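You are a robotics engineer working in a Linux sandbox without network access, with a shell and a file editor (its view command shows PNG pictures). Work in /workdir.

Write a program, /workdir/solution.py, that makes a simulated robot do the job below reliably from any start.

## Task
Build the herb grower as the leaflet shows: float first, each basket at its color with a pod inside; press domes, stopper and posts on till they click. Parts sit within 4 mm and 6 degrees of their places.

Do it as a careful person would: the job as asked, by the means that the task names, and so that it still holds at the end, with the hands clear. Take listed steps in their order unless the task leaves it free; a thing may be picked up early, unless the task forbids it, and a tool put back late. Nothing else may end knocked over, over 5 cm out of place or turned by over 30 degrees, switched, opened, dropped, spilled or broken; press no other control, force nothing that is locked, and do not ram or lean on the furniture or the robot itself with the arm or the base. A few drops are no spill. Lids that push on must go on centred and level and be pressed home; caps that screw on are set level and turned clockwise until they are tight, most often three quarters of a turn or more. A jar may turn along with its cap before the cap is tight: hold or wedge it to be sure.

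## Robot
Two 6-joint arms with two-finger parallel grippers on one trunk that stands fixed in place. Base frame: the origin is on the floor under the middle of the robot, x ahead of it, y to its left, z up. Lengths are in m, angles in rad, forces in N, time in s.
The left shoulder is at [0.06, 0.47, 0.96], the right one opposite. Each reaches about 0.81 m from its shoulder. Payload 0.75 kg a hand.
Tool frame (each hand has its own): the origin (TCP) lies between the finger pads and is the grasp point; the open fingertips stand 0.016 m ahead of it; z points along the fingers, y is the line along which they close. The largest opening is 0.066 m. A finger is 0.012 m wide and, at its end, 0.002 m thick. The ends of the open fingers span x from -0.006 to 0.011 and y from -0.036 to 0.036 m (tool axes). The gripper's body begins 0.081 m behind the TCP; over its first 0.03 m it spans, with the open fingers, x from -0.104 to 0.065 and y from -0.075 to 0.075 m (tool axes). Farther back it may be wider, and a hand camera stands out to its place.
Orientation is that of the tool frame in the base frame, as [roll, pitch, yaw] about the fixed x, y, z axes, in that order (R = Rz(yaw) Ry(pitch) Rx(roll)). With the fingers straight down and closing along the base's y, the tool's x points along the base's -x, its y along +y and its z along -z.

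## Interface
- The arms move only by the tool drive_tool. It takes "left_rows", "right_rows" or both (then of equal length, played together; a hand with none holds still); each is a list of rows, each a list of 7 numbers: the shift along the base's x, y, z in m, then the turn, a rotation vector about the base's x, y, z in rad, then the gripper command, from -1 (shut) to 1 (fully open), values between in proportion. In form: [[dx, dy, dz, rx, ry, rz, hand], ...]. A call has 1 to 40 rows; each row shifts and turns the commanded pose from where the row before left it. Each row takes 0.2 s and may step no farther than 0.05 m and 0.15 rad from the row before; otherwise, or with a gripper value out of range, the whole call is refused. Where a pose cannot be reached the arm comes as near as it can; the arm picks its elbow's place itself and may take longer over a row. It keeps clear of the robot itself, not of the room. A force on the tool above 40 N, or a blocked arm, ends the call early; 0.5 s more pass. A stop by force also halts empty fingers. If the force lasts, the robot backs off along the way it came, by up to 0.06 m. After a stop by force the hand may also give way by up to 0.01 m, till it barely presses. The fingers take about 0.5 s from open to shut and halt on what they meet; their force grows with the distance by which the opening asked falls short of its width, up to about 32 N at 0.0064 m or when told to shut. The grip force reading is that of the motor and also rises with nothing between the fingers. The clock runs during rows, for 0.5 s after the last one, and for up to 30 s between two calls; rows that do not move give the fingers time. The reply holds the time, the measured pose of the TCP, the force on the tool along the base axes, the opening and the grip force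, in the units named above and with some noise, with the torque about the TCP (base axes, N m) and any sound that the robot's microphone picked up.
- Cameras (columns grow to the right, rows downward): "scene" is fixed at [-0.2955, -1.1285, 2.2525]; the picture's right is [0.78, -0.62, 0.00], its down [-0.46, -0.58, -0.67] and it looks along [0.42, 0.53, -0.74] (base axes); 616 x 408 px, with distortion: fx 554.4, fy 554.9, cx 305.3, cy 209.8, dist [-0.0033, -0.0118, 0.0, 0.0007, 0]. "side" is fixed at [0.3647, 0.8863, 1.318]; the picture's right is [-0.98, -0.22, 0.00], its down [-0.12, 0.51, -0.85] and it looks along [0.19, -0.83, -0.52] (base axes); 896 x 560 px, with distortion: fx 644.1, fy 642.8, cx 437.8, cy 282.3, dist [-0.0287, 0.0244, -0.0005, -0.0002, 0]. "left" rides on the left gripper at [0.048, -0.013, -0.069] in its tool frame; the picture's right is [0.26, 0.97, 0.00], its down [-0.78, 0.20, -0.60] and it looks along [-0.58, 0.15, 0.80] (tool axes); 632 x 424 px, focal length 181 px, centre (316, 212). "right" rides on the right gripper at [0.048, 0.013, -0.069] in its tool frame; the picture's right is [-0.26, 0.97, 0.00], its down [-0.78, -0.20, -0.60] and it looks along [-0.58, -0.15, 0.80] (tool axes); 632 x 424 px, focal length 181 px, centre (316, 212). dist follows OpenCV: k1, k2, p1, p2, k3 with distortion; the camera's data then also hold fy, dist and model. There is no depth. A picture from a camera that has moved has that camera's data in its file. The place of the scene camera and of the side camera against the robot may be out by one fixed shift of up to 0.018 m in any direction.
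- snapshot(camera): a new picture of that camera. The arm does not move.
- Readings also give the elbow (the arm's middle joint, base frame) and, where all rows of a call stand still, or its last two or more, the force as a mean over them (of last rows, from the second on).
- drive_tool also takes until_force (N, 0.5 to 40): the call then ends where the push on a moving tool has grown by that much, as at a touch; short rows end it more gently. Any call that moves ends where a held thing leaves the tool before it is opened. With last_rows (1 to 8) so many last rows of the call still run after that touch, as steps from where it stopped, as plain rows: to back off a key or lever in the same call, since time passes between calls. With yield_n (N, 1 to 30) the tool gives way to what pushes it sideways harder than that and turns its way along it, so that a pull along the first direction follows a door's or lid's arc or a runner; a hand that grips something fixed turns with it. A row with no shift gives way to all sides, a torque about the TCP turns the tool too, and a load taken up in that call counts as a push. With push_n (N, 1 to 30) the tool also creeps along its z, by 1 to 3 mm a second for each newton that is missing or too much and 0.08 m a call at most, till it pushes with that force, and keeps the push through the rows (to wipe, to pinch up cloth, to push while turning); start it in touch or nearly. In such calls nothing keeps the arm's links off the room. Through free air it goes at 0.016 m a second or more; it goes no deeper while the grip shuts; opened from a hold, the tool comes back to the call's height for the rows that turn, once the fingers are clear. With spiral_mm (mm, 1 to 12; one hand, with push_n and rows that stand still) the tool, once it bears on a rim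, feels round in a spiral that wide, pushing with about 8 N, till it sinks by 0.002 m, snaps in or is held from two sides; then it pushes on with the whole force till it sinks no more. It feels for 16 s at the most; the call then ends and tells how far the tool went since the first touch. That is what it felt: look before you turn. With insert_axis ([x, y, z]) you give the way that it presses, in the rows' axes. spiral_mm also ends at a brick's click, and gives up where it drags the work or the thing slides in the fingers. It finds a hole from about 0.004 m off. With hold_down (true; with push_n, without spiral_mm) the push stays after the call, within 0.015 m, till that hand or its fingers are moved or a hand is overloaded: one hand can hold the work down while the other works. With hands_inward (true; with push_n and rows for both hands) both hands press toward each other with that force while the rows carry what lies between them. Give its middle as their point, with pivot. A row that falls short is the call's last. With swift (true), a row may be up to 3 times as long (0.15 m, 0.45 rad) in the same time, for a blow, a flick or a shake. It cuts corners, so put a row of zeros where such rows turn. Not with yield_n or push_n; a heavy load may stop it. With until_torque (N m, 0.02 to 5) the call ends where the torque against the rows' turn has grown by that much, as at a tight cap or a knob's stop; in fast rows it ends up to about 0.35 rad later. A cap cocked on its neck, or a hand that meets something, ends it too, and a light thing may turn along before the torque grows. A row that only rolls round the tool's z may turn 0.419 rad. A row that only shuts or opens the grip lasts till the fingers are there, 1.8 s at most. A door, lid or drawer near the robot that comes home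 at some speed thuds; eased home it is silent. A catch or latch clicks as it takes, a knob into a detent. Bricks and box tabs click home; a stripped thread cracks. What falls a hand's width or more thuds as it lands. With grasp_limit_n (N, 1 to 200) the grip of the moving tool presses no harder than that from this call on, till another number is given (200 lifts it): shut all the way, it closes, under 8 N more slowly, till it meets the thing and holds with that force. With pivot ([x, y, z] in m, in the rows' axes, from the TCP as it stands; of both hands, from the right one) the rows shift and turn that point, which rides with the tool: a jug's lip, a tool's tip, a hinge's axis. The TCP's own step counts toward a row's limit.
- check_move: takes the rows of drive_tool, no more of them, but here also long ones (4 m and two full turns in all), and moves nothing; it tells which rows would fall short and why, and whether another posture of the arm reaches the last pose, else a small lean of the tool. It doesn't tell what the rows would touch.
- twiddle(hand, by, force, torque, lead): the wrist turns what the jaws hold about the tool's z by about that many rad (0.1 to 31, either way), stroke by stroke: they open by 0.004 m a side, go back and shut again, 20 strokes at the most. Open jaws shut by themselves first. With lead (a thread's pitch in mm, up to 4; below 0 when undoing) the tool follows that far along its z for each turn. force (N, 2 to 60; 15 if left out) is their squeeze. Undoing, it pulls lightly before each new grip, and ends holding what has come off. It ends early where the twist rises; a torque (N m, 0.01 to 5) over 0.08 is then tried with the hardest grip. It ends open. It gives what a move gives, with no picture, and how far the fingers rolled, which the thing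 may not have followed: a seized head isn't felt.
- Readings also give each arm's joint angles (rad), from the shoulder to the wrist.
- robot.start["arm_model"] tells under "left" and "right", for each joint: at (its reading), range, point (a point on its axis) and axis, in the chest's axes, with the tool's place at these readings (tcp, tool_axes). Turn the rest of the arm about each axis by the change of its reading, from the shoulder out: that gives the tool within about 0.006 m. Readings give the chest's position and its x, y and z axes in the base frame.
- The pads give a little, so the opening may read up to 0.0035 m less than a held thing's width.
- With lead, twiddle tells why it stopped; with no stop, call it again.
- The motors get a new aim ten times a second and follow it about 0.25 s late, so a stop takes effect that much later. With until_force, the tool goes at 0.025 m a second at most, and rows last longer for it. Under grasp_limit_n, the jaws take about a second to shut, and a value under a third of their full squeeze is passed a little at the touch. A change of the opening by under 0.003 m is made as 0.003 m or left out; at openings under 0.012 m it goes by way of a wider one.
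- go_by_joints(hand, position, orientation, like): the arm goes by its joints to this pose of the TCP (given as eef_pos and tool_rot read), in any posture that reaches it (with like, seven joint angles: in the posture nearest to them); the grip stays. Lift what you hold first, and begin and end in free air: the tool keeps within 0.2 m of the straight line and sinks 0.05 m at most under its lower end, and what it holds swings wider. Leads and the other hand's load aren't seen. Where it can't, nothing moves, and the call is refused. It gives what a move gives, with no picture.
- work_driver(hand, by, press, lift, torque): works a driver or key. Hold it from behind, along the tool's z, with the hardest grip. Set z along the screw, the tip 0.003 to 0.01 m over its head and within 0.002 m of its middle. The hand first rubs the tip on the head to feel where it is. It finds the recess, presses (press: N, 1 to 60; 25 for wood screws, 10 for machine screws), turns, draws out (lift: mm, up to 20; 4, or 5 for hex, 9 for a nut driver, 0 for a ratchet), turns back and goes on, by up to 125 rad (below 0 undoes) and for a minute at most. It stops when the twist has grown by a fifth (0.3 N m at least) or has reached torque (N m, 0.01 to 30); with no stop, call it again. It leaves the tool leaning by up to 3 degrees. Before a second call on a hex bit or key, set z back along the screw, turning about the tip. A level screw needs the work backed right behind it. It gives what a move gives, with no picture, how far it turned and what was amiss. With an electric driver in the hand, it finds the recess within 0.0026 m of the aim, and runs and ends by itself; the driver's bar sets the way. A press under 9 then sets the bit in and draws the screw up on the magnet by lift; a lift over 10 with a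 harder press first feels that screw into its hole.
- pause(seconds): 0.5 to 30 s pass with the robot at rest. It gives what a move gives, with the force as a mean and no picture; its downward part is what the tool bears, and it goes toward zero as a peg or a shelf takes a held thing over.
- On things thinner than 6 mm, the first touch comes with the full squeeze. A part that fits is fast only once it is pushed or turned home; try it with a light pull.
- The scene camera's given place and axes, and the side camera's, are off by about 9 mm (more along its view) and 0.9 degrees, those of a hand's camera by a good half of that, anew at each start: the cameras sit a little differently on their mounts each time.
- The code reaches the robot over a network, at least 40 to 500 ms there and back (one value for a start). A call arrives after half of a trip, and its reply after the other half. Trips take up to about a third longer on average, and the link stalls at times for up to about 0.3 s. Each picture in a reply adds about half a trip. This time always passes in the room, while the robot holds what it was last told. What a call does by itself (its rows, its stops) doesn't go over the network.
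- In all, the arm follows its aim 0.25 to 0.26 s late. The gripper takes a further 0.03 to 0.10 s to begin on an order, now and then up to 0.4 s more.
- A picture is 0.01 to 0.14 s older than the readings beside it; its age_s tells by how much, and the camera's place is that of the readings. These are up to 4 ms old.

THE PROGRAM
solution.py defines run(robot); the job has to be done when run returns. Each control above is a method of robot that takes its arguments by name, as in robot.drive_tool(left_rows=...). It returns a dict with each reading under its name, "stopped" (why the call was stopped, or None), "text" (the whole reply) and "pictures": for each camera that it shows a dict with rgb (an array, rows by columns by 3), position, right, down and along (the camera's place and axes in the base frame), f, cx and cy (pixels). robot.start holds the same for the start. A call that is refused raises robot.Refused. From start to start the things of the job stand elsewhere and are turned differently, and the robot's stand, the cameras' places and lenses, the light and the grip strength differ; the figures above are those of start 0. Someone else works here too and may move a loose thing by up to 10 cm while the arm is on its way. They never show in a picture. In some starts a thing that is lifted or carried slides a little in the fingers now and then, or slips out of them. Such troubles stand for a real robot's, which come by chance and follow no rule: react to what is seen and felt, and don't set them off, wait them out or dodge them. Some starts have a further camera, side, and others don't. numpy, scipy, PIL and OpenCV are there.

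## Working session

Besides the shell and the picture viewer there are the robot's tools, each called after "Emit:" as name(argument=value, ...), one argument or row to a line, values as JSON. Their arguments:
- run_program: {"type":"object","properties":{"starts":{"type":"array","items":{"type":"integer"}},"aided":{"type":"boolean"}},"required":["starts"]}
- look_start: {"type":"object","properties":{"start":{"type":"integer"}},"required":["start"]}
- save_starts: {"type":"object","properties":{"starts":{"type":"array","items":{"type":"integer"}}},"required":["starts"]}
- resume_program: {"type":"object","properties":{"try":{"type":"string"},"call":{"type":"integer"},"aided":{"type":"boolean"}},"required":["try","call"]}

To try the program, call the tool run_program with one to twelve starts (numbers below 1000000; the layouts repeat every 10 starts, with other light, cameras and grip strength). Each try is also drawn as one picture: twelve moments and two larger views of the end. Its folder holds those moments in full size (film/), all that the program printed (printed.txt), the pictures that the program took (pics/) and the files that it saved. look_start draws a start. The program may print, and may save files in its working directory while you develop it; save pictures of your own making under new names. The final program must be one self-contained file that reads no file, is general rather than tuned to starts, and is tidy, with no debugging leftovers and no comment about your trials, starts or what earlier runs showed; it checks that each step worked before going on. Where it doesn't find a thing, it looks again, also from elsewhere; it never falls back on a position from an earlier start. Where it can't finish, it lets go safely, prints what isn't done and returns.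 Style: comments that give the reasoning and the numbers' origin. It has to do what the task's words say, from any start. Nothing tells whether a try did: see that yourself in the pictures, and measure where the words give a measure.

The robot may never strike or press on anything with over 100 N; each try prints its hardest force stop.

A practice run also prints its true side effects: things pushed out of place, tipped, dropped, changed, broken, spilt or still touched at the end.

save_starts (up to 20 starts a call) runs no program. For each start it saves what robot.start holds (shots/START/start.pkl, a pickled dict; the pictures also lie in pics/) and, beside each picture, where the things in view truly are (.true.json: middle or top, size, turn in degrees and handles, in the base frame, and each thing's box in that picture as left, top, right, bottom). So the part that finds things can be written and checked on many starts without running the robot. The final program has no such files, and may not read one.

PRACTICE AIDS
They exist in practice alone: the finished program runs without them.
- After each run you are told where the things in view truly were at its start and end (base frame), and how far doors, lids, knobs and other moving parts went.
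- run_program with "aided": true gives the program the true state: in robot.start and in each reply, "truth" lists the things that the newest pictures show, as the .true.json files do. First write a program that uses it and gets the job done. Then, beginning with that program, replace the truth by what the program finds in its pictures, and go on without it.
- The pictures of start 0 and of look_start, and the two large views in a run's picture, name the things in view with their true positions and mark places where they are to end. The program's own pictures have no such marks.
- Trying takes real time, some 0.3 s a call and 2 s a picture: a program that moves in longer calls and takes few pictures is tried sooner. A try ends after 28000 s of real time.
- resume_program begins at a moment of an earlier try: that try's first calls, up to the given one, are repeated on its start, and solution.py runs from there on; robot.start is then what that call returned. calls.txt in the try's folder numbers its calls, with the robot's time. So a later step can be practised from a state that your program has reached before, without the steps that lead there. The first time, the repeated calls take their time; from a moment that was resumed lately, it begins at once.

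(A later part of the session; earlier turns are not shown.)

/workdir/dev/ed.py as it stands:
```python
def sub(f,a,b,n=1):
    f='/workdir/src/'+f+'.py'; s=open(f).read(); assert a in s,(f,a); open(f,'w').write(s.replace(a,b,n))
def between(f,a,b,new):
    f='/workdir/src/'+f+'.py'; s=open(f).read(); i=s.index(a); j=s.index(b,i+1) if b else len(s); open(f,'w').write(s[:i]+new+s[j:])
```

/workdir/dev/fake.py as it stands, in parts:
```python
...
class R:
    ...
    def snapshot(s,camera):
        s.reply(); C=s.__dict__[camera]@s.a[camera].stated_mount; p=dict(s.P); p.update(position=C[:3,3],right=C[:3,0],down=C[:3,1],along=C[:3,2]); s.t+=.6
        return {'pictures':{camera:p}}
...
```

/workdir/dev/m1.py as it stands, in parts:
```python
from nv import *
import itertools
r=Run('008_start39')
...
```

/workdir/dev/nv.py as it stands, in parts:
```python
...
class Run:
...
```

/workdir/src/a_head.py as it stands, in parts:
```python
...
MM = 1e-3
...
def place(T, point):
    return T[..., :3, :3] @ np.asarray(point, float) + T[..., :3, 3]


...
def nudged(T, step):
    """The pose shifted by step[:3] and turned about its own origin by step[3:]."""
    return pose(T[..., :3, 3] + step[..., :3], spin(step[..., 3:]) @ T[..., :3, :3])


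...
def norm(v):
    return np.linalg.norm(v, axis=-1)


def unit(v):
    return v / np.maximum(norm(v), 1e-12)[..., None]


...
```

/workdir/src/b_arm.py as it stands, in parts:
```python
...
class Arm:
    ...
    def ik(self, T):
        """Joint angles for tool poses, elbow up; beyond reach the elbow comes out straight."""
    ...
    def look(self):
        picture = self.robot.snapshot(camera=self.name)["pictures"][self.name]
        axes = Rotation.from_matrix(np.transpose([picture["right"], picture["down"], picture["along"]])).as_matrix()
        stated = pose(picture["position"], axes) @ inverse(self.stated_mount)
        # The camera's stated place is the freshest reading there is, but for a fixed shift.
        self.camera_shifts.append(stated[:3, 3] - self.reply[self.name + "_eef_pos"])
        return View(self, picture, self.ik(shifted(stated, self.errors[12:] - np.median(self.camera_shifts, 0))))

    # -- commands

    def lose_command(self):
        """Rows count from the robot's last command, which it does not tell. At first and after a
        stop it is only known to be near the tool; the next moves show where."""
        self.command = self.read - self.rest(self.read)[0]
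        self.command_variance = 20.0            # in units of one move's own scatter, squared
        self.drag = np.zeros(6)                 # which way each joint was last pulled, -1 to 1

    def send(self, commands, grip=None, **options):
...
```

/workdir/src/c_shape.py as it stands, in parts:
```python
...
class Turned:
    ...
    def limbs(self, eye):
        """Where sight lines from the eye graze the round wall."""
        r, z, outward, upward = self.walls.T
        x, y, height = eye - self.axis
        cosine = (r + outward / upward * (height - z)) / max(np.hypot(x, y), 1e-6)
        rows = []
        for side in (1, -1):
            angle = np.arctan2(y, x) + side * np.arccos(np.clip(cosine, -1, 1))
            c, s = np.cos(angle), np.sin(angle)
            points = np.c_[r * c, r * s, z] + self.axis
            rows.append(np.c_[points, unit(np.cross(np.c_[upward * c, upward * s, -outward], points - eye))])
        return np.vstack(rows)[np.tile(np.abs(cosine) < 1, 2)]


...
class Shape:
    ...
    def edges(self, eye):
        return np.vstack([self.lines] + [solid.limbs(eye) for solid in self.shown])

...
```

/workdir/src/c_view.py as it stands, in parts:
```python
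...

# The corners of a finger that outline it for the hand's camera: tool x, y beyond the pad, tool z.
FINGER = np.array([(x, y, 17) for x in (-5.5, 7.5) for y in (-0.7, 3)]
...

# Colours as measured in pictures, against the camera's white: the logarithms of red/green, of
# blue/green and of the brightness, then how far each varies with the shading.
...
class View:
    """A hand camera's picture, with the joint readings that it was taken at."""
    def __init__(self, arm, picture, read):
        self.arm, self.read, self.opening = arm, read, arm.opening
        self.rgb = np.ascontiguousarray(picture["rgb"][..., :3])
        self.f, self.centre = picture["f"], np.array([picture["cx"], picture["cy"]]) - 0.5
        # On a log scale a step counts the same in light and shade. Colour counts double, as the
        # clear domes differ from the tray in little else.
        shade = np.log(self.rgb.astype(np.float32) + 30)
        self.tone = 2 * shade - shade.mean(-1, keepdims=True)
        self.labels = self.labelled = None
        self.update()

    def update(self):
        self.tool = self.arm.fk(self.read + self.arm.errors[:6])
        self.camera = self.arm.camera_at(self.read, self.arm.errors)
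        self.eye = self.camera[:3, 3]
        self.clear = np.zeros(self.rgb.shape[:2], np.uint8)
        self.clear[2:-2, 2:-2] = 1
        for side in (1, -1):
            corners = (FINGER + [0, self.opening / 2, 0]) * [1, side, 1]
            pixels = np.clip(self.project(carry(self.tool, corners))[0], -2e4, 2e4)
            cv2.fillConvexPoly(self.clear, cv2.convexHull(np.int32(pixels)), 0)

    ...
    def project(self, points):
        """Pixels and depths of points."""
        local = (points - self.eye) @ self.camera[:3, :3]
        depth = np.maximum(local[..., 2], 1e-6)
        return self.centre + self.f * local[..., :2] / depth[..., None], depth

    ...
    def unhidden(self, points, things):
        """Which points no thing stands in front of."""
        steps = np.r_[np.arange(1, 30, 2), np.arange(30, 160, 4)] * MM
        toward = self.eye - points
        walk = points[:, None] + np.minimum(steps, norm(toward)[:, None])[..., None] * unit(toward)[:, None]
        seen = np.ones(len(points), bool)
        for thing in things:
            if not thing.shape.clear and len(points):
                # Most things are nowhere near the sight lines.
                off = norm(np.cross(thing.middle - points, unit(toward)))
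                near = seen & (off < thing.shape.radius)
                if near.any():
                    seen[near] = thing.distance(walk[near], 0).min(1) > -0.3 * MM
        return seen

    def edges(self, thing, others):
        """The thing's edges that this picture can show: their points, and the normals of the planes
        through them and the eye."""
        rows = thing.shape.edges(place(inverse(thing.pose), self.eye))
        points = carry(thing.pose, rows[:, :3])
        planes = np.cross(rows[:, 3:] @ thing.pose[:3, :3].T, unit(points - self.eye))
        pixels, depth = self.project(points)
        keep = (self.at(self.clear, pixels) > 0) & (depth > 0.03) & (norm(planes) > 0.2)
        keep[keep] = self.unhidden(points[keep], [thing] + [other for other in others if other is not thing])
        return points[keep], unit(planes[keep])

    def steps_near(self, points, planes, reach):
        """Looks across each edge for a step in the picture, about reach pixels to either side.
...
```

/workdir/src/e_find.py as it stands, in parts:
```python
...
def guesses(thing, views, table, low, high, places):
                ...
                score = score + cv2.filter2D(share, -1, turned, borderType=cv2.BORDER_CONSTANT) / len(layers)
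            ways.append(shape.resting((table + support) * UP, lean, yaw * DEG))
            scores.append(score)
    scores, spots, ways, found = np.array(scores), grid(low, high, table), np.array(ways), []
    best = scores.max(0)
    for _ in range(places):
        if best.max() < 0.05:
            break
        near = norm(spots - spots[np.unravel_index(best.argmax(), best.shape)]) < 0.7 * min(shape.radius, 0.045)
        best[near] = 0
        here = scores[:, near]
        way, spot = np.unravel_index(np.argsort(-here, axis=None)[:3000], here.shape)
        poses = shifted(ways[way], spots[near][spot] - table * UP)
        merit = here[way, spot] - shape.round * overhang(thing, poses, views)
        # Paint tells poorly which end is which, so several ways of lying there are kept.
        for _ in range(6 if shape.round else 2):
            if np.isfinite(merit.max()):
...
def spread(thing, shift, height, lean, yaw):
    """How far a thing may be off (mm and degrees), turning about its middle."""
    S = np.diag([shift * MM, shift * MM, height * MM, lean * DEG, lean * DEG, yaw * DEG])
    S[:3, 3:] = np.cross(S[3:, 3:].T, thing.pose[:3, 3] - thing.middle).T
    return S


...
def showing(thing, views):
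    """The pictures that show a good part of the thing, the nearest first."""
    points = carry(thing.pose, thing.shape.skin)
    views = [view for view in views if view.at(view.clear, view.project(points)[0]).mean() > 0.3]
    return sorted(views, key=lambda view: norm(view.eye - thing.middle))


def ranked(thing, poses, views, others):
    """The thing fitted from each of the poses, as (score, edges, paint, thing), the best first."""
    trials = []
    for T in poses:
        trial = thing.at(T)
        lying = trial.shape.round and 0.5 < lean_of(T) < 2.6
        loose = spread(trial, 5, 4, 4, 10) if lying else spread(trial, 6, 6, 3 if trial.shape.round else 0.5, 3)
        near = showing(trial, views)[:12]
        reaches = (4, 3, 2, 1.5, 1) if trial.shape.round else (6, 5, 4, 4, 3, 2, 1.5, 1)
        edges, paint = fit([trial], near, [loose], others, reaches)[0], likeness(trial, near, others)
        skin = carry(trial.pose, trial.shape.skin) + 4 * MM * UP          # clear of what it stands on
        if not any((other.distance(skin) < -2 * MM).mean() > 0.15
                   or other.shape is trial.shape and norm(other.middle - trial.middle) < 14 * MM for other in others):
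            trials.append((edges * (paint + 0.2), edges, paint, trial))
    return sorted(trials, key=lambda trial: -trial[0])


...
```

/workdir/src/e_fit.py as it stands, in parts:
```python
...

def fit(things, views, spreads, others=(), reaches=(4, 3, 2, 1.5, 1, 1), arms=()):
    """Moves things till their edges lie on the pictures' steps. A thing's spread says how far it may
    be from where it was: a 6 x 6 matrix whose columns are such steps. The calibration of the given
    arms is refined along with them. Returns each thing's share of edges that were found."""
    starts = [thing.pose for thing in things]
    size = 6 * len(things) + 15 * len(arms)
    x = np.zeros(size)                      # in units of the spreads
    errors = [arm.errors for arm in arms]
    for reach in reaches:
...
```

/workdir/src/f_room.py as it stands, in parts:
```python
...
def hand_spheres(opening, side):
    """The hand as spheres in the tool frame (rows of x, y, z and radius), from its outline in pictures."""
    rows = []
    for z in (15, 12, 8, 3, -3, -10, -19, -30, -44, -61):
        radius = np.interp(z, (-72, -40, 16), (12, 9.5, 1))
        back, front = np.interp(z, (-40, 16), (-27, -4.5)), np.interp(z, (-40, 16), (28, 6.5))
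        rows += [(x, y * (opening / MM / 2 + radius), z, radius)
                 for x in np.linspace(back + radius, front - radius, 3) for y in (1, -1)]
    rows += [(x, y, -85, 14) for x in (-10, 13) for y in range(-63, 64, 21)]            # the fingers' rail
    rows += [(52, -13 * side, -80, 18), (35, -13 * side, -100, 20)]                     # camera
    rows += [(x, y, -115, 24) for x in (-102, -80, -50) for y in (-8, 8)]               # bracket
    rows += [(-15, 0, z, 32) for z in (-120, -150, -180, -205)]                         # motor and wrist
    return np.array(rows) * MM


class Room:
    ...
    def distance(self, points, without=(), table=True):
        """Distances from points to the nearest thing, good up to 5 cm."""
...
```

View /workdir/v/a.png

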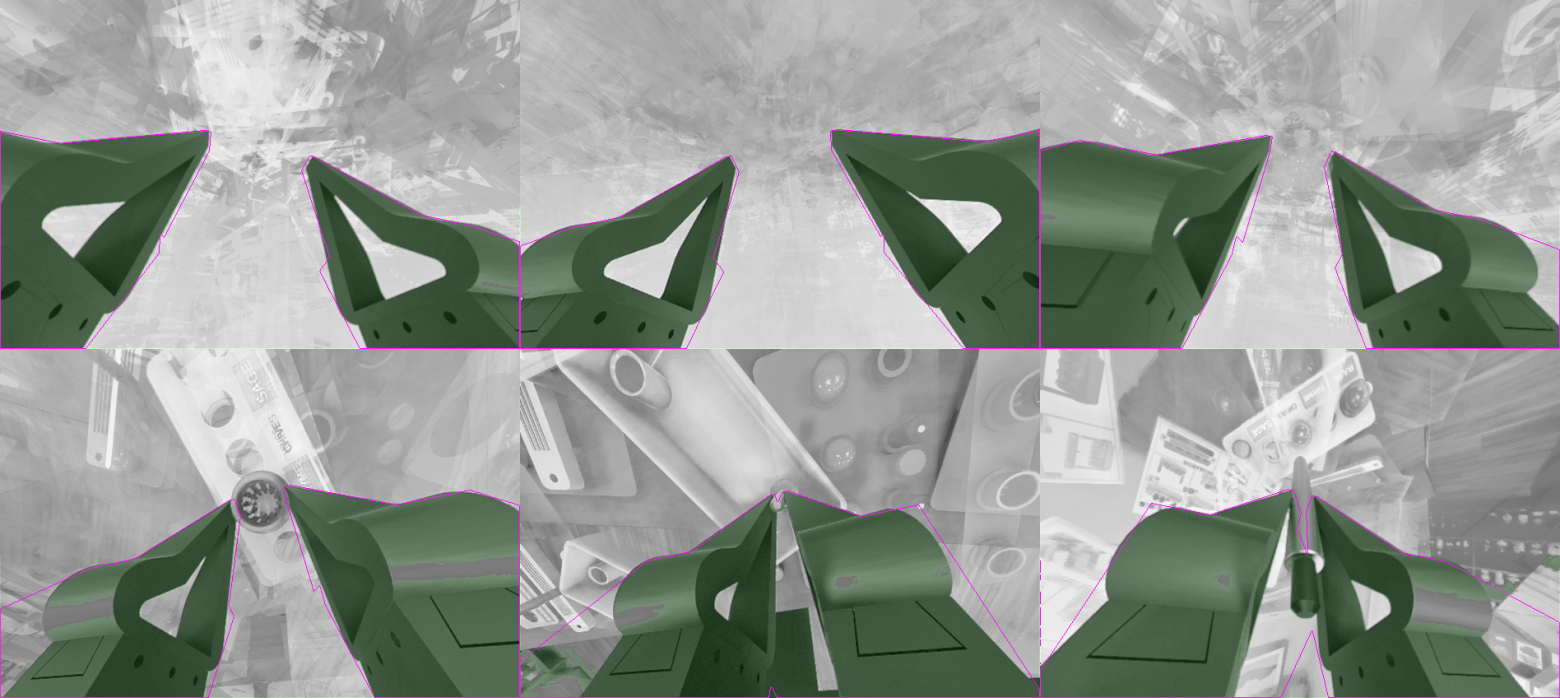

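```bash
cd /workdir && cp -r src dev/src_008 && cat > dev/e1.py <<'E'
from ed import *
between('c_view','# The corners of a finger','# Colours as measured','''# A finger's blade and its root, as fitted to their outline in the hand camera's pictures: corners
# in tool x, y beyond the pad, and tool z.
FINGER = [np.array(corners) * MM for corners in (
    [(x, y, 17) for x in (-5.5, 7.5) for y in (-0.7, 3)] + [(-10, -0.7, -41), (23, -0.7, -32), (18, 24.5, -35)],
    [(-20, 4, -42), (-16, 11, -91), (39, 3, -66), (19, -1, -36), (24, 12, -43), (22.5, 34, -40), (36, 12, -68), (-14, 47, -72)])]

''')
between('c_view','        # On a log scale','        self.labels = self','')
sub('c_view','''    def update(self):''','''    @functools.cached_property
    def tone(self):
        """On a log scale a step counts the same in light and shade. Colour counts double, as the
        clear domes differ from the tray in little else."""
        shade = np.log(self.rgb.astype(np.float32) + 30)
        return 2 * shade - shade.mean(-1, keepdims=True)

    def update(self):''')
sub('c_view','''        for side in (1, -1):
            corners = (FINGER + [0''','''        for piece, side in itertools.product(FINGER, (1, -1)):
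            corners = (piece + [0''')
sub('a_head','import itertools','import functools\nimport itertools')
between('c_view','        for thing in things:\n            if not thing.shape.clear','        return seen','''        for thing in things:
            # Most things are nowhere near the sight lines.
            near = seen & (norm(np.cross(thing.middle - points, unit(toward))) < thing.shape.radius)
            if near.any():
                seen[near] = thing.distance(walk[near], 0).min(1) > -0.3 * MM
''')
sub('c_view','''[thing] + [other for other in others if other is not thing])''','''[other for other in others if other is not thing] + [thing] * (not thing.shape.clear))''')
sub('b_arm','''        picture = self.robot.snapshot(camera=self.name)["pictures"][self.name]
''','''        self.picture = picture = self.robot.snapshot(camera=self.name)["pictures"][self.name]
''')
sub('b_arm','''    # -- commands
''','''    def imagine(self, T):
        """The view from another tool pose, to tell what it would show; its pixels mean nothing."""
        return View(self, self.picture, self.ik(T) - self.errors[:6])

    # -- commands
''')
between('e_fit','def fit(',None,'''def fit(thing, views, spread, others=(), reaches=(4, 3, 2, 1.5, 1, 1), shake=0.5 * MM):
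    """Moves a thing till its edges lie on the pictures' steps, and returns the share of them that do.
    The spread says how far it may be from where it was: a matrix whose columns are such steps.
    Shake is how far each camera may be from its reckoned place."""
    start, size = thing.pose, spread.shape[1]
    x = np.zeros(size)                      # in units of the spread
    for reach in reaches:
        H, g, found, sought = np.eye(size), x.copy(), 0, 5
        for view in views:
            points, planes = view.edges(thing, others)
            if len(points) < 5:
                continue
            # A step of reach beyond the first is a pixel, or 1.5 mm where that is more.
            wide = 1 + (reach - 1) * np.clip(1.5 * MM * view.f / np.median(view.project(points)[1]), 1, 4)
            off, sure, scale = view.steps_near(points, planes, wide)
            # Edge points less than 4 pixels apart share their errors and count as one.
            crowd = np.minimum(1, scale * 2.5 * MM / 4)
            weight = crowd * sure / (1 + (off / (0.6 * wide)) ** 2) / (0.5 ** 2 + (0.3 * MM * scale) ** 2)
            # Blur and round corners make a thing look up to a pixel larger or smaller all round, just as
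            # if it were nearer or farther. That and the shake are each picture's own unknowns.
            swell = planes @ unit(points.mean(0) - view.eye)
            swell *= (0.7 + 0.2 * MM * scale) / max(swell.std(), 1e-3)
            J = np.c_[scale[:, None] * np.c_[planes, np.cross(points - start[:3, 3], planes)] @ spread, off]
            own = np.c_[scale[:, None] * planes * shake, swell]
            mixed = own.T @ (weight[:, None] * J)
            A = J.T @ (weight[:, None] * J) - mixed.T @ np.linalg.solve(own.T @ (weight[:, None] * own) + np.eye(4), mixed)
            H, g = H + A[:-1, :-1], g - A[:-1, -1]
            found, sought = found + (crowd * sure * (np.abs(off) < 0.8 + 0.4 * MM * scale)).sum(), sought + crowd.sum()
        x -= np.linalg.solve(H, g)
        thing.pose = nudged(start, spread @ x)
    return found / sought
''')
sub('e_find','fit([trial], near, [loose], others, reaches)[0]','fit(trial, near, loose, others, reaches)')
sub('e_find','< 0.7 * min(shape.radius, 0.045)','< (0.7 * min(shape.radius, 0.045) if shape.round else 0.07)')
sub('e_find','''    """The pictures that show a good part of the thing, the nearest first."""''','''    """The pictures that show some of the thing, the nearest first."""''')
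sub('e_find','''.mean() > 0.3]''','''.mean() > (0.3 if thing.shape.round else 0.12)]''')
sub('f_room','''    rows += [(x, y, -85, 14)''','''    rows += [(x, y * (opening / MM / 2 + 24), z, 13) for x in (-4, 12) for y in (1, -1) for z in (-49, -66)]
    rows += [(x, y, -85, 14)''')
E
cd dev && python e1.py && cat d1.py | head -40; cat core.py; sed -n 1,40p fake.py
```

```text
from per import *
np.set_printoptions(precision=1,suppress=True,linewidth=200)
K=[('trough',TROUGH,['white'],1),('deck',DECK,['bamboo'],1),('lamp',LAMP,['white'],1),]+[(c,BASKET,[c],1) for c in('green','purple','yellow','red')]+[('float',FLOAT,['cork','orange'],1),('stopper',STOPPER,['blue'],1),('pod',POD,['peat'],4),('dome',DOME,['clear'],4),('small',SMALL_TRAY,['grey','clear'],1),('large',LARGE_TRAY,['grey','clear','bamboo'],1),('post',POST,['grey'],2)]
only=os.environ.get('ONLY','').split()
for s in sys.argv[1:]:
    arms,V,T=calibrated(globals(),f'007_start{s}','cal20.pkl',20)
    for a in arms: a.white=white_of([v for v in V if v.arm is a])
    known=[]
    for n,sh,p,c in K:
        t0=time.time(); t=Thing(n,sh,p); W=((.3,-.6),(.88,.76)) if n!='large' else (known[1].middle[:2]-.3,known[1].middle[:2]+.3); G=[known[1].pose@pose([0,-.062,-.022])] if n=='large' else guesses(t,V,.74,*W,c+2) if n!='post' else []; t1=time.time(); G+=[known[-1].pose@pose([x*MM,y*MM,.008]) for x,y in SOCKETS if n=='post']; R=ranked(t,G,V,known); got=[]; rest=[]
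        for r in R:
            if len(got)<c and all(norm(r[3].middle-g[3].middle)>.02 for g in got): got.append(r)
            elif all(norm(r[3].middle-g[3].middle)>.004 or norm(r[3].pose[:3,2 if sh.round else 0]-g[3].pose[:3,2 if sh.round else 0])>.3 for g in got+rest): rest.append(r)
        if only and n in only and 0: pass
        tr=[np.array(x['centre']) for k in T for x in T[k] if n in k]
        f=lambda r:f'{r[1]:.2f}/{r[2]:.2f} l{lean_of(r[3].pose)/DEG:.0f}'+(f' d{min(norm((r[3].middle-x)[:2]) for x in tr)*1000:.0f}' if tr else f' {r[3].middle*1000}')
        if not only or n in only: print(s,n.ljust(7),len(G),f'{t1-t0:.1f}+{time.time()-t1:.1f}s',' | '.join(f(r) for r in got),'  <<  ',' | '.join(f(r) for r in rest[:2]))
        known+=[r[3] for r in got]
    pickle.dump([(t.name,t.pose) for t in known],open(rd(f'007_start{s}')+'/found.pkl','wb'))
import sys,glob,pickle,os,time
sys.path.insert(0,'/workdir')
def load(*names):
    return ''.join(open(f'/workdir/src/{n}.py').read() for n in names)
class FakeRobot:
    def __init__(s,start): s.start=start
def rd(d):
    return d if '/' in d else '/workdir/runs/'+d
def replay(G,d,upto=10**9):
    """arms and all hand views of a logged run; G = globals with the program loaded"""
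    import util
    d=rd(d); L=util.calls(d); R=FakeRobot(L[0][2]); arms={h:G['Arm'](R,h) for h in('left','right')}; V=[]
    for p in util.pics(d,upto=upto):
        if p['cam'] not in arms: continue
        a=arms[p['cam']]; a.take_reading(p['read']); R.snapshot=lambda camera,p=p:{'pictures':{camera:p}}
        v=a.look(); v.call=p['call']; v.truth=p['truth']; V.append(v)
    return list(arms.values()),V,L
def calibrated(G,d,name='cal.pkl',upto=10**9):
    d=rd(d)
    arms,V,L=replay(G,d,upto); C=pickle.load(open(d+'/'+name,'rb'))
    for a in arms:
        if a.name in C: a.errors,a.doubt=C[a.name]
    for v in V: v.update()
    for a in arms:
        if 'white_of' in G and any(v.arm is a for v in V): a.white=G['white_of']([v for v in V[:20] if v.arm is a])
    T={}
    for t in L[0][2].get('truth',[]): T.setdefault(t['name'],[]).append(t)
    G['CLOUD']=C.get('cloud')
    return arms,V,T
# a kinematic stand-in for the robot, to catch plain bugs before a real try
import sys,os,pickle,numpy as np,time
sys.path.insert(0,'/workdir'); import util
src=open('/workdir/solution.py').read(); G={}; exec(compile(src,'/workdir/solution.py','exec'),G)
class R:
    class Refused(Exception): pass
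    def __init__(s,d):
        s.start=util.calls(d)[0][2]; s.r=dict(s.start); s.a={h:G['Arm'](s,h) for h in('left','right')}; s.T={h:a.fk(a.command) for h,a in s.a.items()}; s.t=0; s.q={h:a.read for h,a in s.a.items()}
        s.P=util.pics(d,upto=2)[0]
    def reply(s):
        r=dict(s.r); r.update(stopped=None,text='',pictures={},time_s=s.t)
        for h,a in s.a.items():
            q=s.q[h]; r[h+'_eef_pos']=list(a.fk(q)[:3,3]); r[h+'_joint angles']=list(np.insert(q,2,0)); s.__dict__[h]=a.fk(q)
        return r
    def drive_tool(s,**kw):
        for h in s.a:
            for row in kw.get(h+'_rows',[]):
                assert np.linalg.norm(row[:3])<=.05 and np.linalg.norm(row[3:6])<=.15
                s.T[h]=G['nudged'](s.T[h],np.array(row[:6])); a=s.a[h]; c=a.ik(s.T[h]); sag,lead=a.rest(c); s.q[h]=np.clip(s.q[h],c+sag-lead,c+sag+lead); s.t+=.2; s.r[h+'_grip_width']=(row[6]+1)*.033
        s.t+=.9; return s.reply()
    def pause(s,seconds): s.t+=seconds; return s.reply()
    def snapshot(s,camera):
        s.reply(); C=s.__dict__[camera]@s.a[camera].stated_mount; p=dict(s.P); p.update(position=C[:3,3],right=C[:3,0],down=C[:3,1],along=C[:3,2]); s.t+=.6
        return {'pictures':{camera:p}}
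if __name__=='__main__':
    os.makedirs('/tmp/f',exist_ok=True); os.chdir('/tmp/f')
    G['calibrate']=lambda a,v:(np.zeros((3,3)),0); G['fit']=lambda *a,**k:0
    r=R('/workdir/runs/'+sys.argv[1]); t=time.time(); G['run'](r); print(open('out.txt').read(),r.t,time.time()-t)
```

```bash
cd /workdir && cat > dev/s1.py <<'E'
from nv import *
rows=[]
for s in range(30,40):
    r=Run(f'008_start{s}'); last=None
    for i,(name,kw,rep) in enumerate(r.L):
        if name=='drive_tool':
            h='left' if 'left_rows' in kw else 'right'; R=np.array(kw[h+'_rows'])
            if len(R)==4 and np.abs(R[1:,:6]).max()<1e-6:
                d=(np.array(rep[h+'_eef_pos'])-last[h+'_eef_pos'])*1000
                rows.append((('shut' if 'grasp_limit_n' in kw else 'open' if R[0,6]!=R[-1,6] else 'ease'),s,rep['time_s'],h,d,R[0,:3]*1000,(np.delete(rep[h+'_joint angles'],2)-np.delete(last[h+'_joint angles'],2))*1000,rep[h+'_grip_width']*1000,np.array(rep[h+'_wrist_force'])))
        if 'left_eef_pos' in rep: last=rep
for k in('shut','open','ease'):
    D=np.array([x[4] for x in rows if x[0]==k]); print(k,len(D),D.mean(0),D.std(0))
for x in rows:
    if x[0]=='shut' and norm(x[4])>2: print(x[1],round(x[2]),x[3],x[4],'cmd',x[5],'dq',x[6],round(x[7],1),x[8])
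E
cd dev && python s1.py
```

```text
shut 56 [ 0.1 -0.   0.2] [0.5 0.7 1.6]
open 49 [-0.   0.1  0. ] [0.4 0.6 0.8]
ease 45 [-0.   0.   0.3] [0.3 0.3 0.7]
30 245 left [ 0.  -0.2 -2.2] cmd [ 0.7 -3.8 12.6] dq [  0.   0.   9.   0. -10.   0.] 6.5 [ 15.  -20.4  -0.4]
32 305 left [ 0.7 -0.1  2.4] cmd [ 5.1 -2.9 10.9] dq [  0.   0. -10.   2.  10.  -4.] 17.0 [-16.3   4.   -0.4]
34 233 left [ 0.4 -0.5  2.3] cmd [ 1.8 -0.2  7. ] dq [  0.   2. -11.   0.   9.   0.] 6.4 [-2.   2.4  0.5]
35 251 left [ 0.6 -1.   1.8] cmd [ 2.9 -1.4 11. ] dq [ 0.  0. -7.  0.  3.  0.] 6.5 [-9.9 11.1 -0.6]
39 198 right [-1.  -0.3 -1.8] cmd [-1.7  1.3  7.3] dq [-2.  0.  5.  2. -4. -1.] 6.3 [-1.2 -1.  -0.6]
39 493 left [ 0.2 -0.9  4.9] cmd [-2.4  0.4 -8.6] dq [  0.   0. -18.  -2.  18.   2.] 40.9 [-4.7  6.5  1. ]
39 678 right [ 1.6 -3.6  0.4] cmd [ 2.8 -1.1 12.4] dq [ -4.  -2.   3. -12.  -5.   0.] 40.6 [11.4  3.   0.1]
39 729 left [ 0.8 -0.4  1.9] cmd [-2.3 -0.1 -8.1] dq [ 1.  0. -5. -2.  5.  0.] 34.3 [-3.2  7.8  0.9]
39 1234 right [-0.3  0.9  1.9] cmd [-2.5  1.3 -5.5] dq [ 2.  0. -6.  4.  9.  0.] 40.3 [-7.5 -9.3 -0.1]
39 1490 left [-0.9  1.2 -3.3] cmd [ 1.  -1.7 10.6] dq [ -1.   0.  14.   2. -12.  -4.] 40.3 [ 2.3 -2.7 -0.2]
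39 1557 right [2.  0.8 6.8] cmd [ -2.1   0.9 -11.1] dq [  0.  -2. -15.   0.  10.  -3.] 40.3 [-22.7  -9.    2.2]
39 1604 left [-0.8  1.1 -3.2] cmd [1.2 0.9 5.6] dq [ 0. -2. 11.  2. -7.  0.] 39.9 [ 4.5 -7.8  0.2]
```

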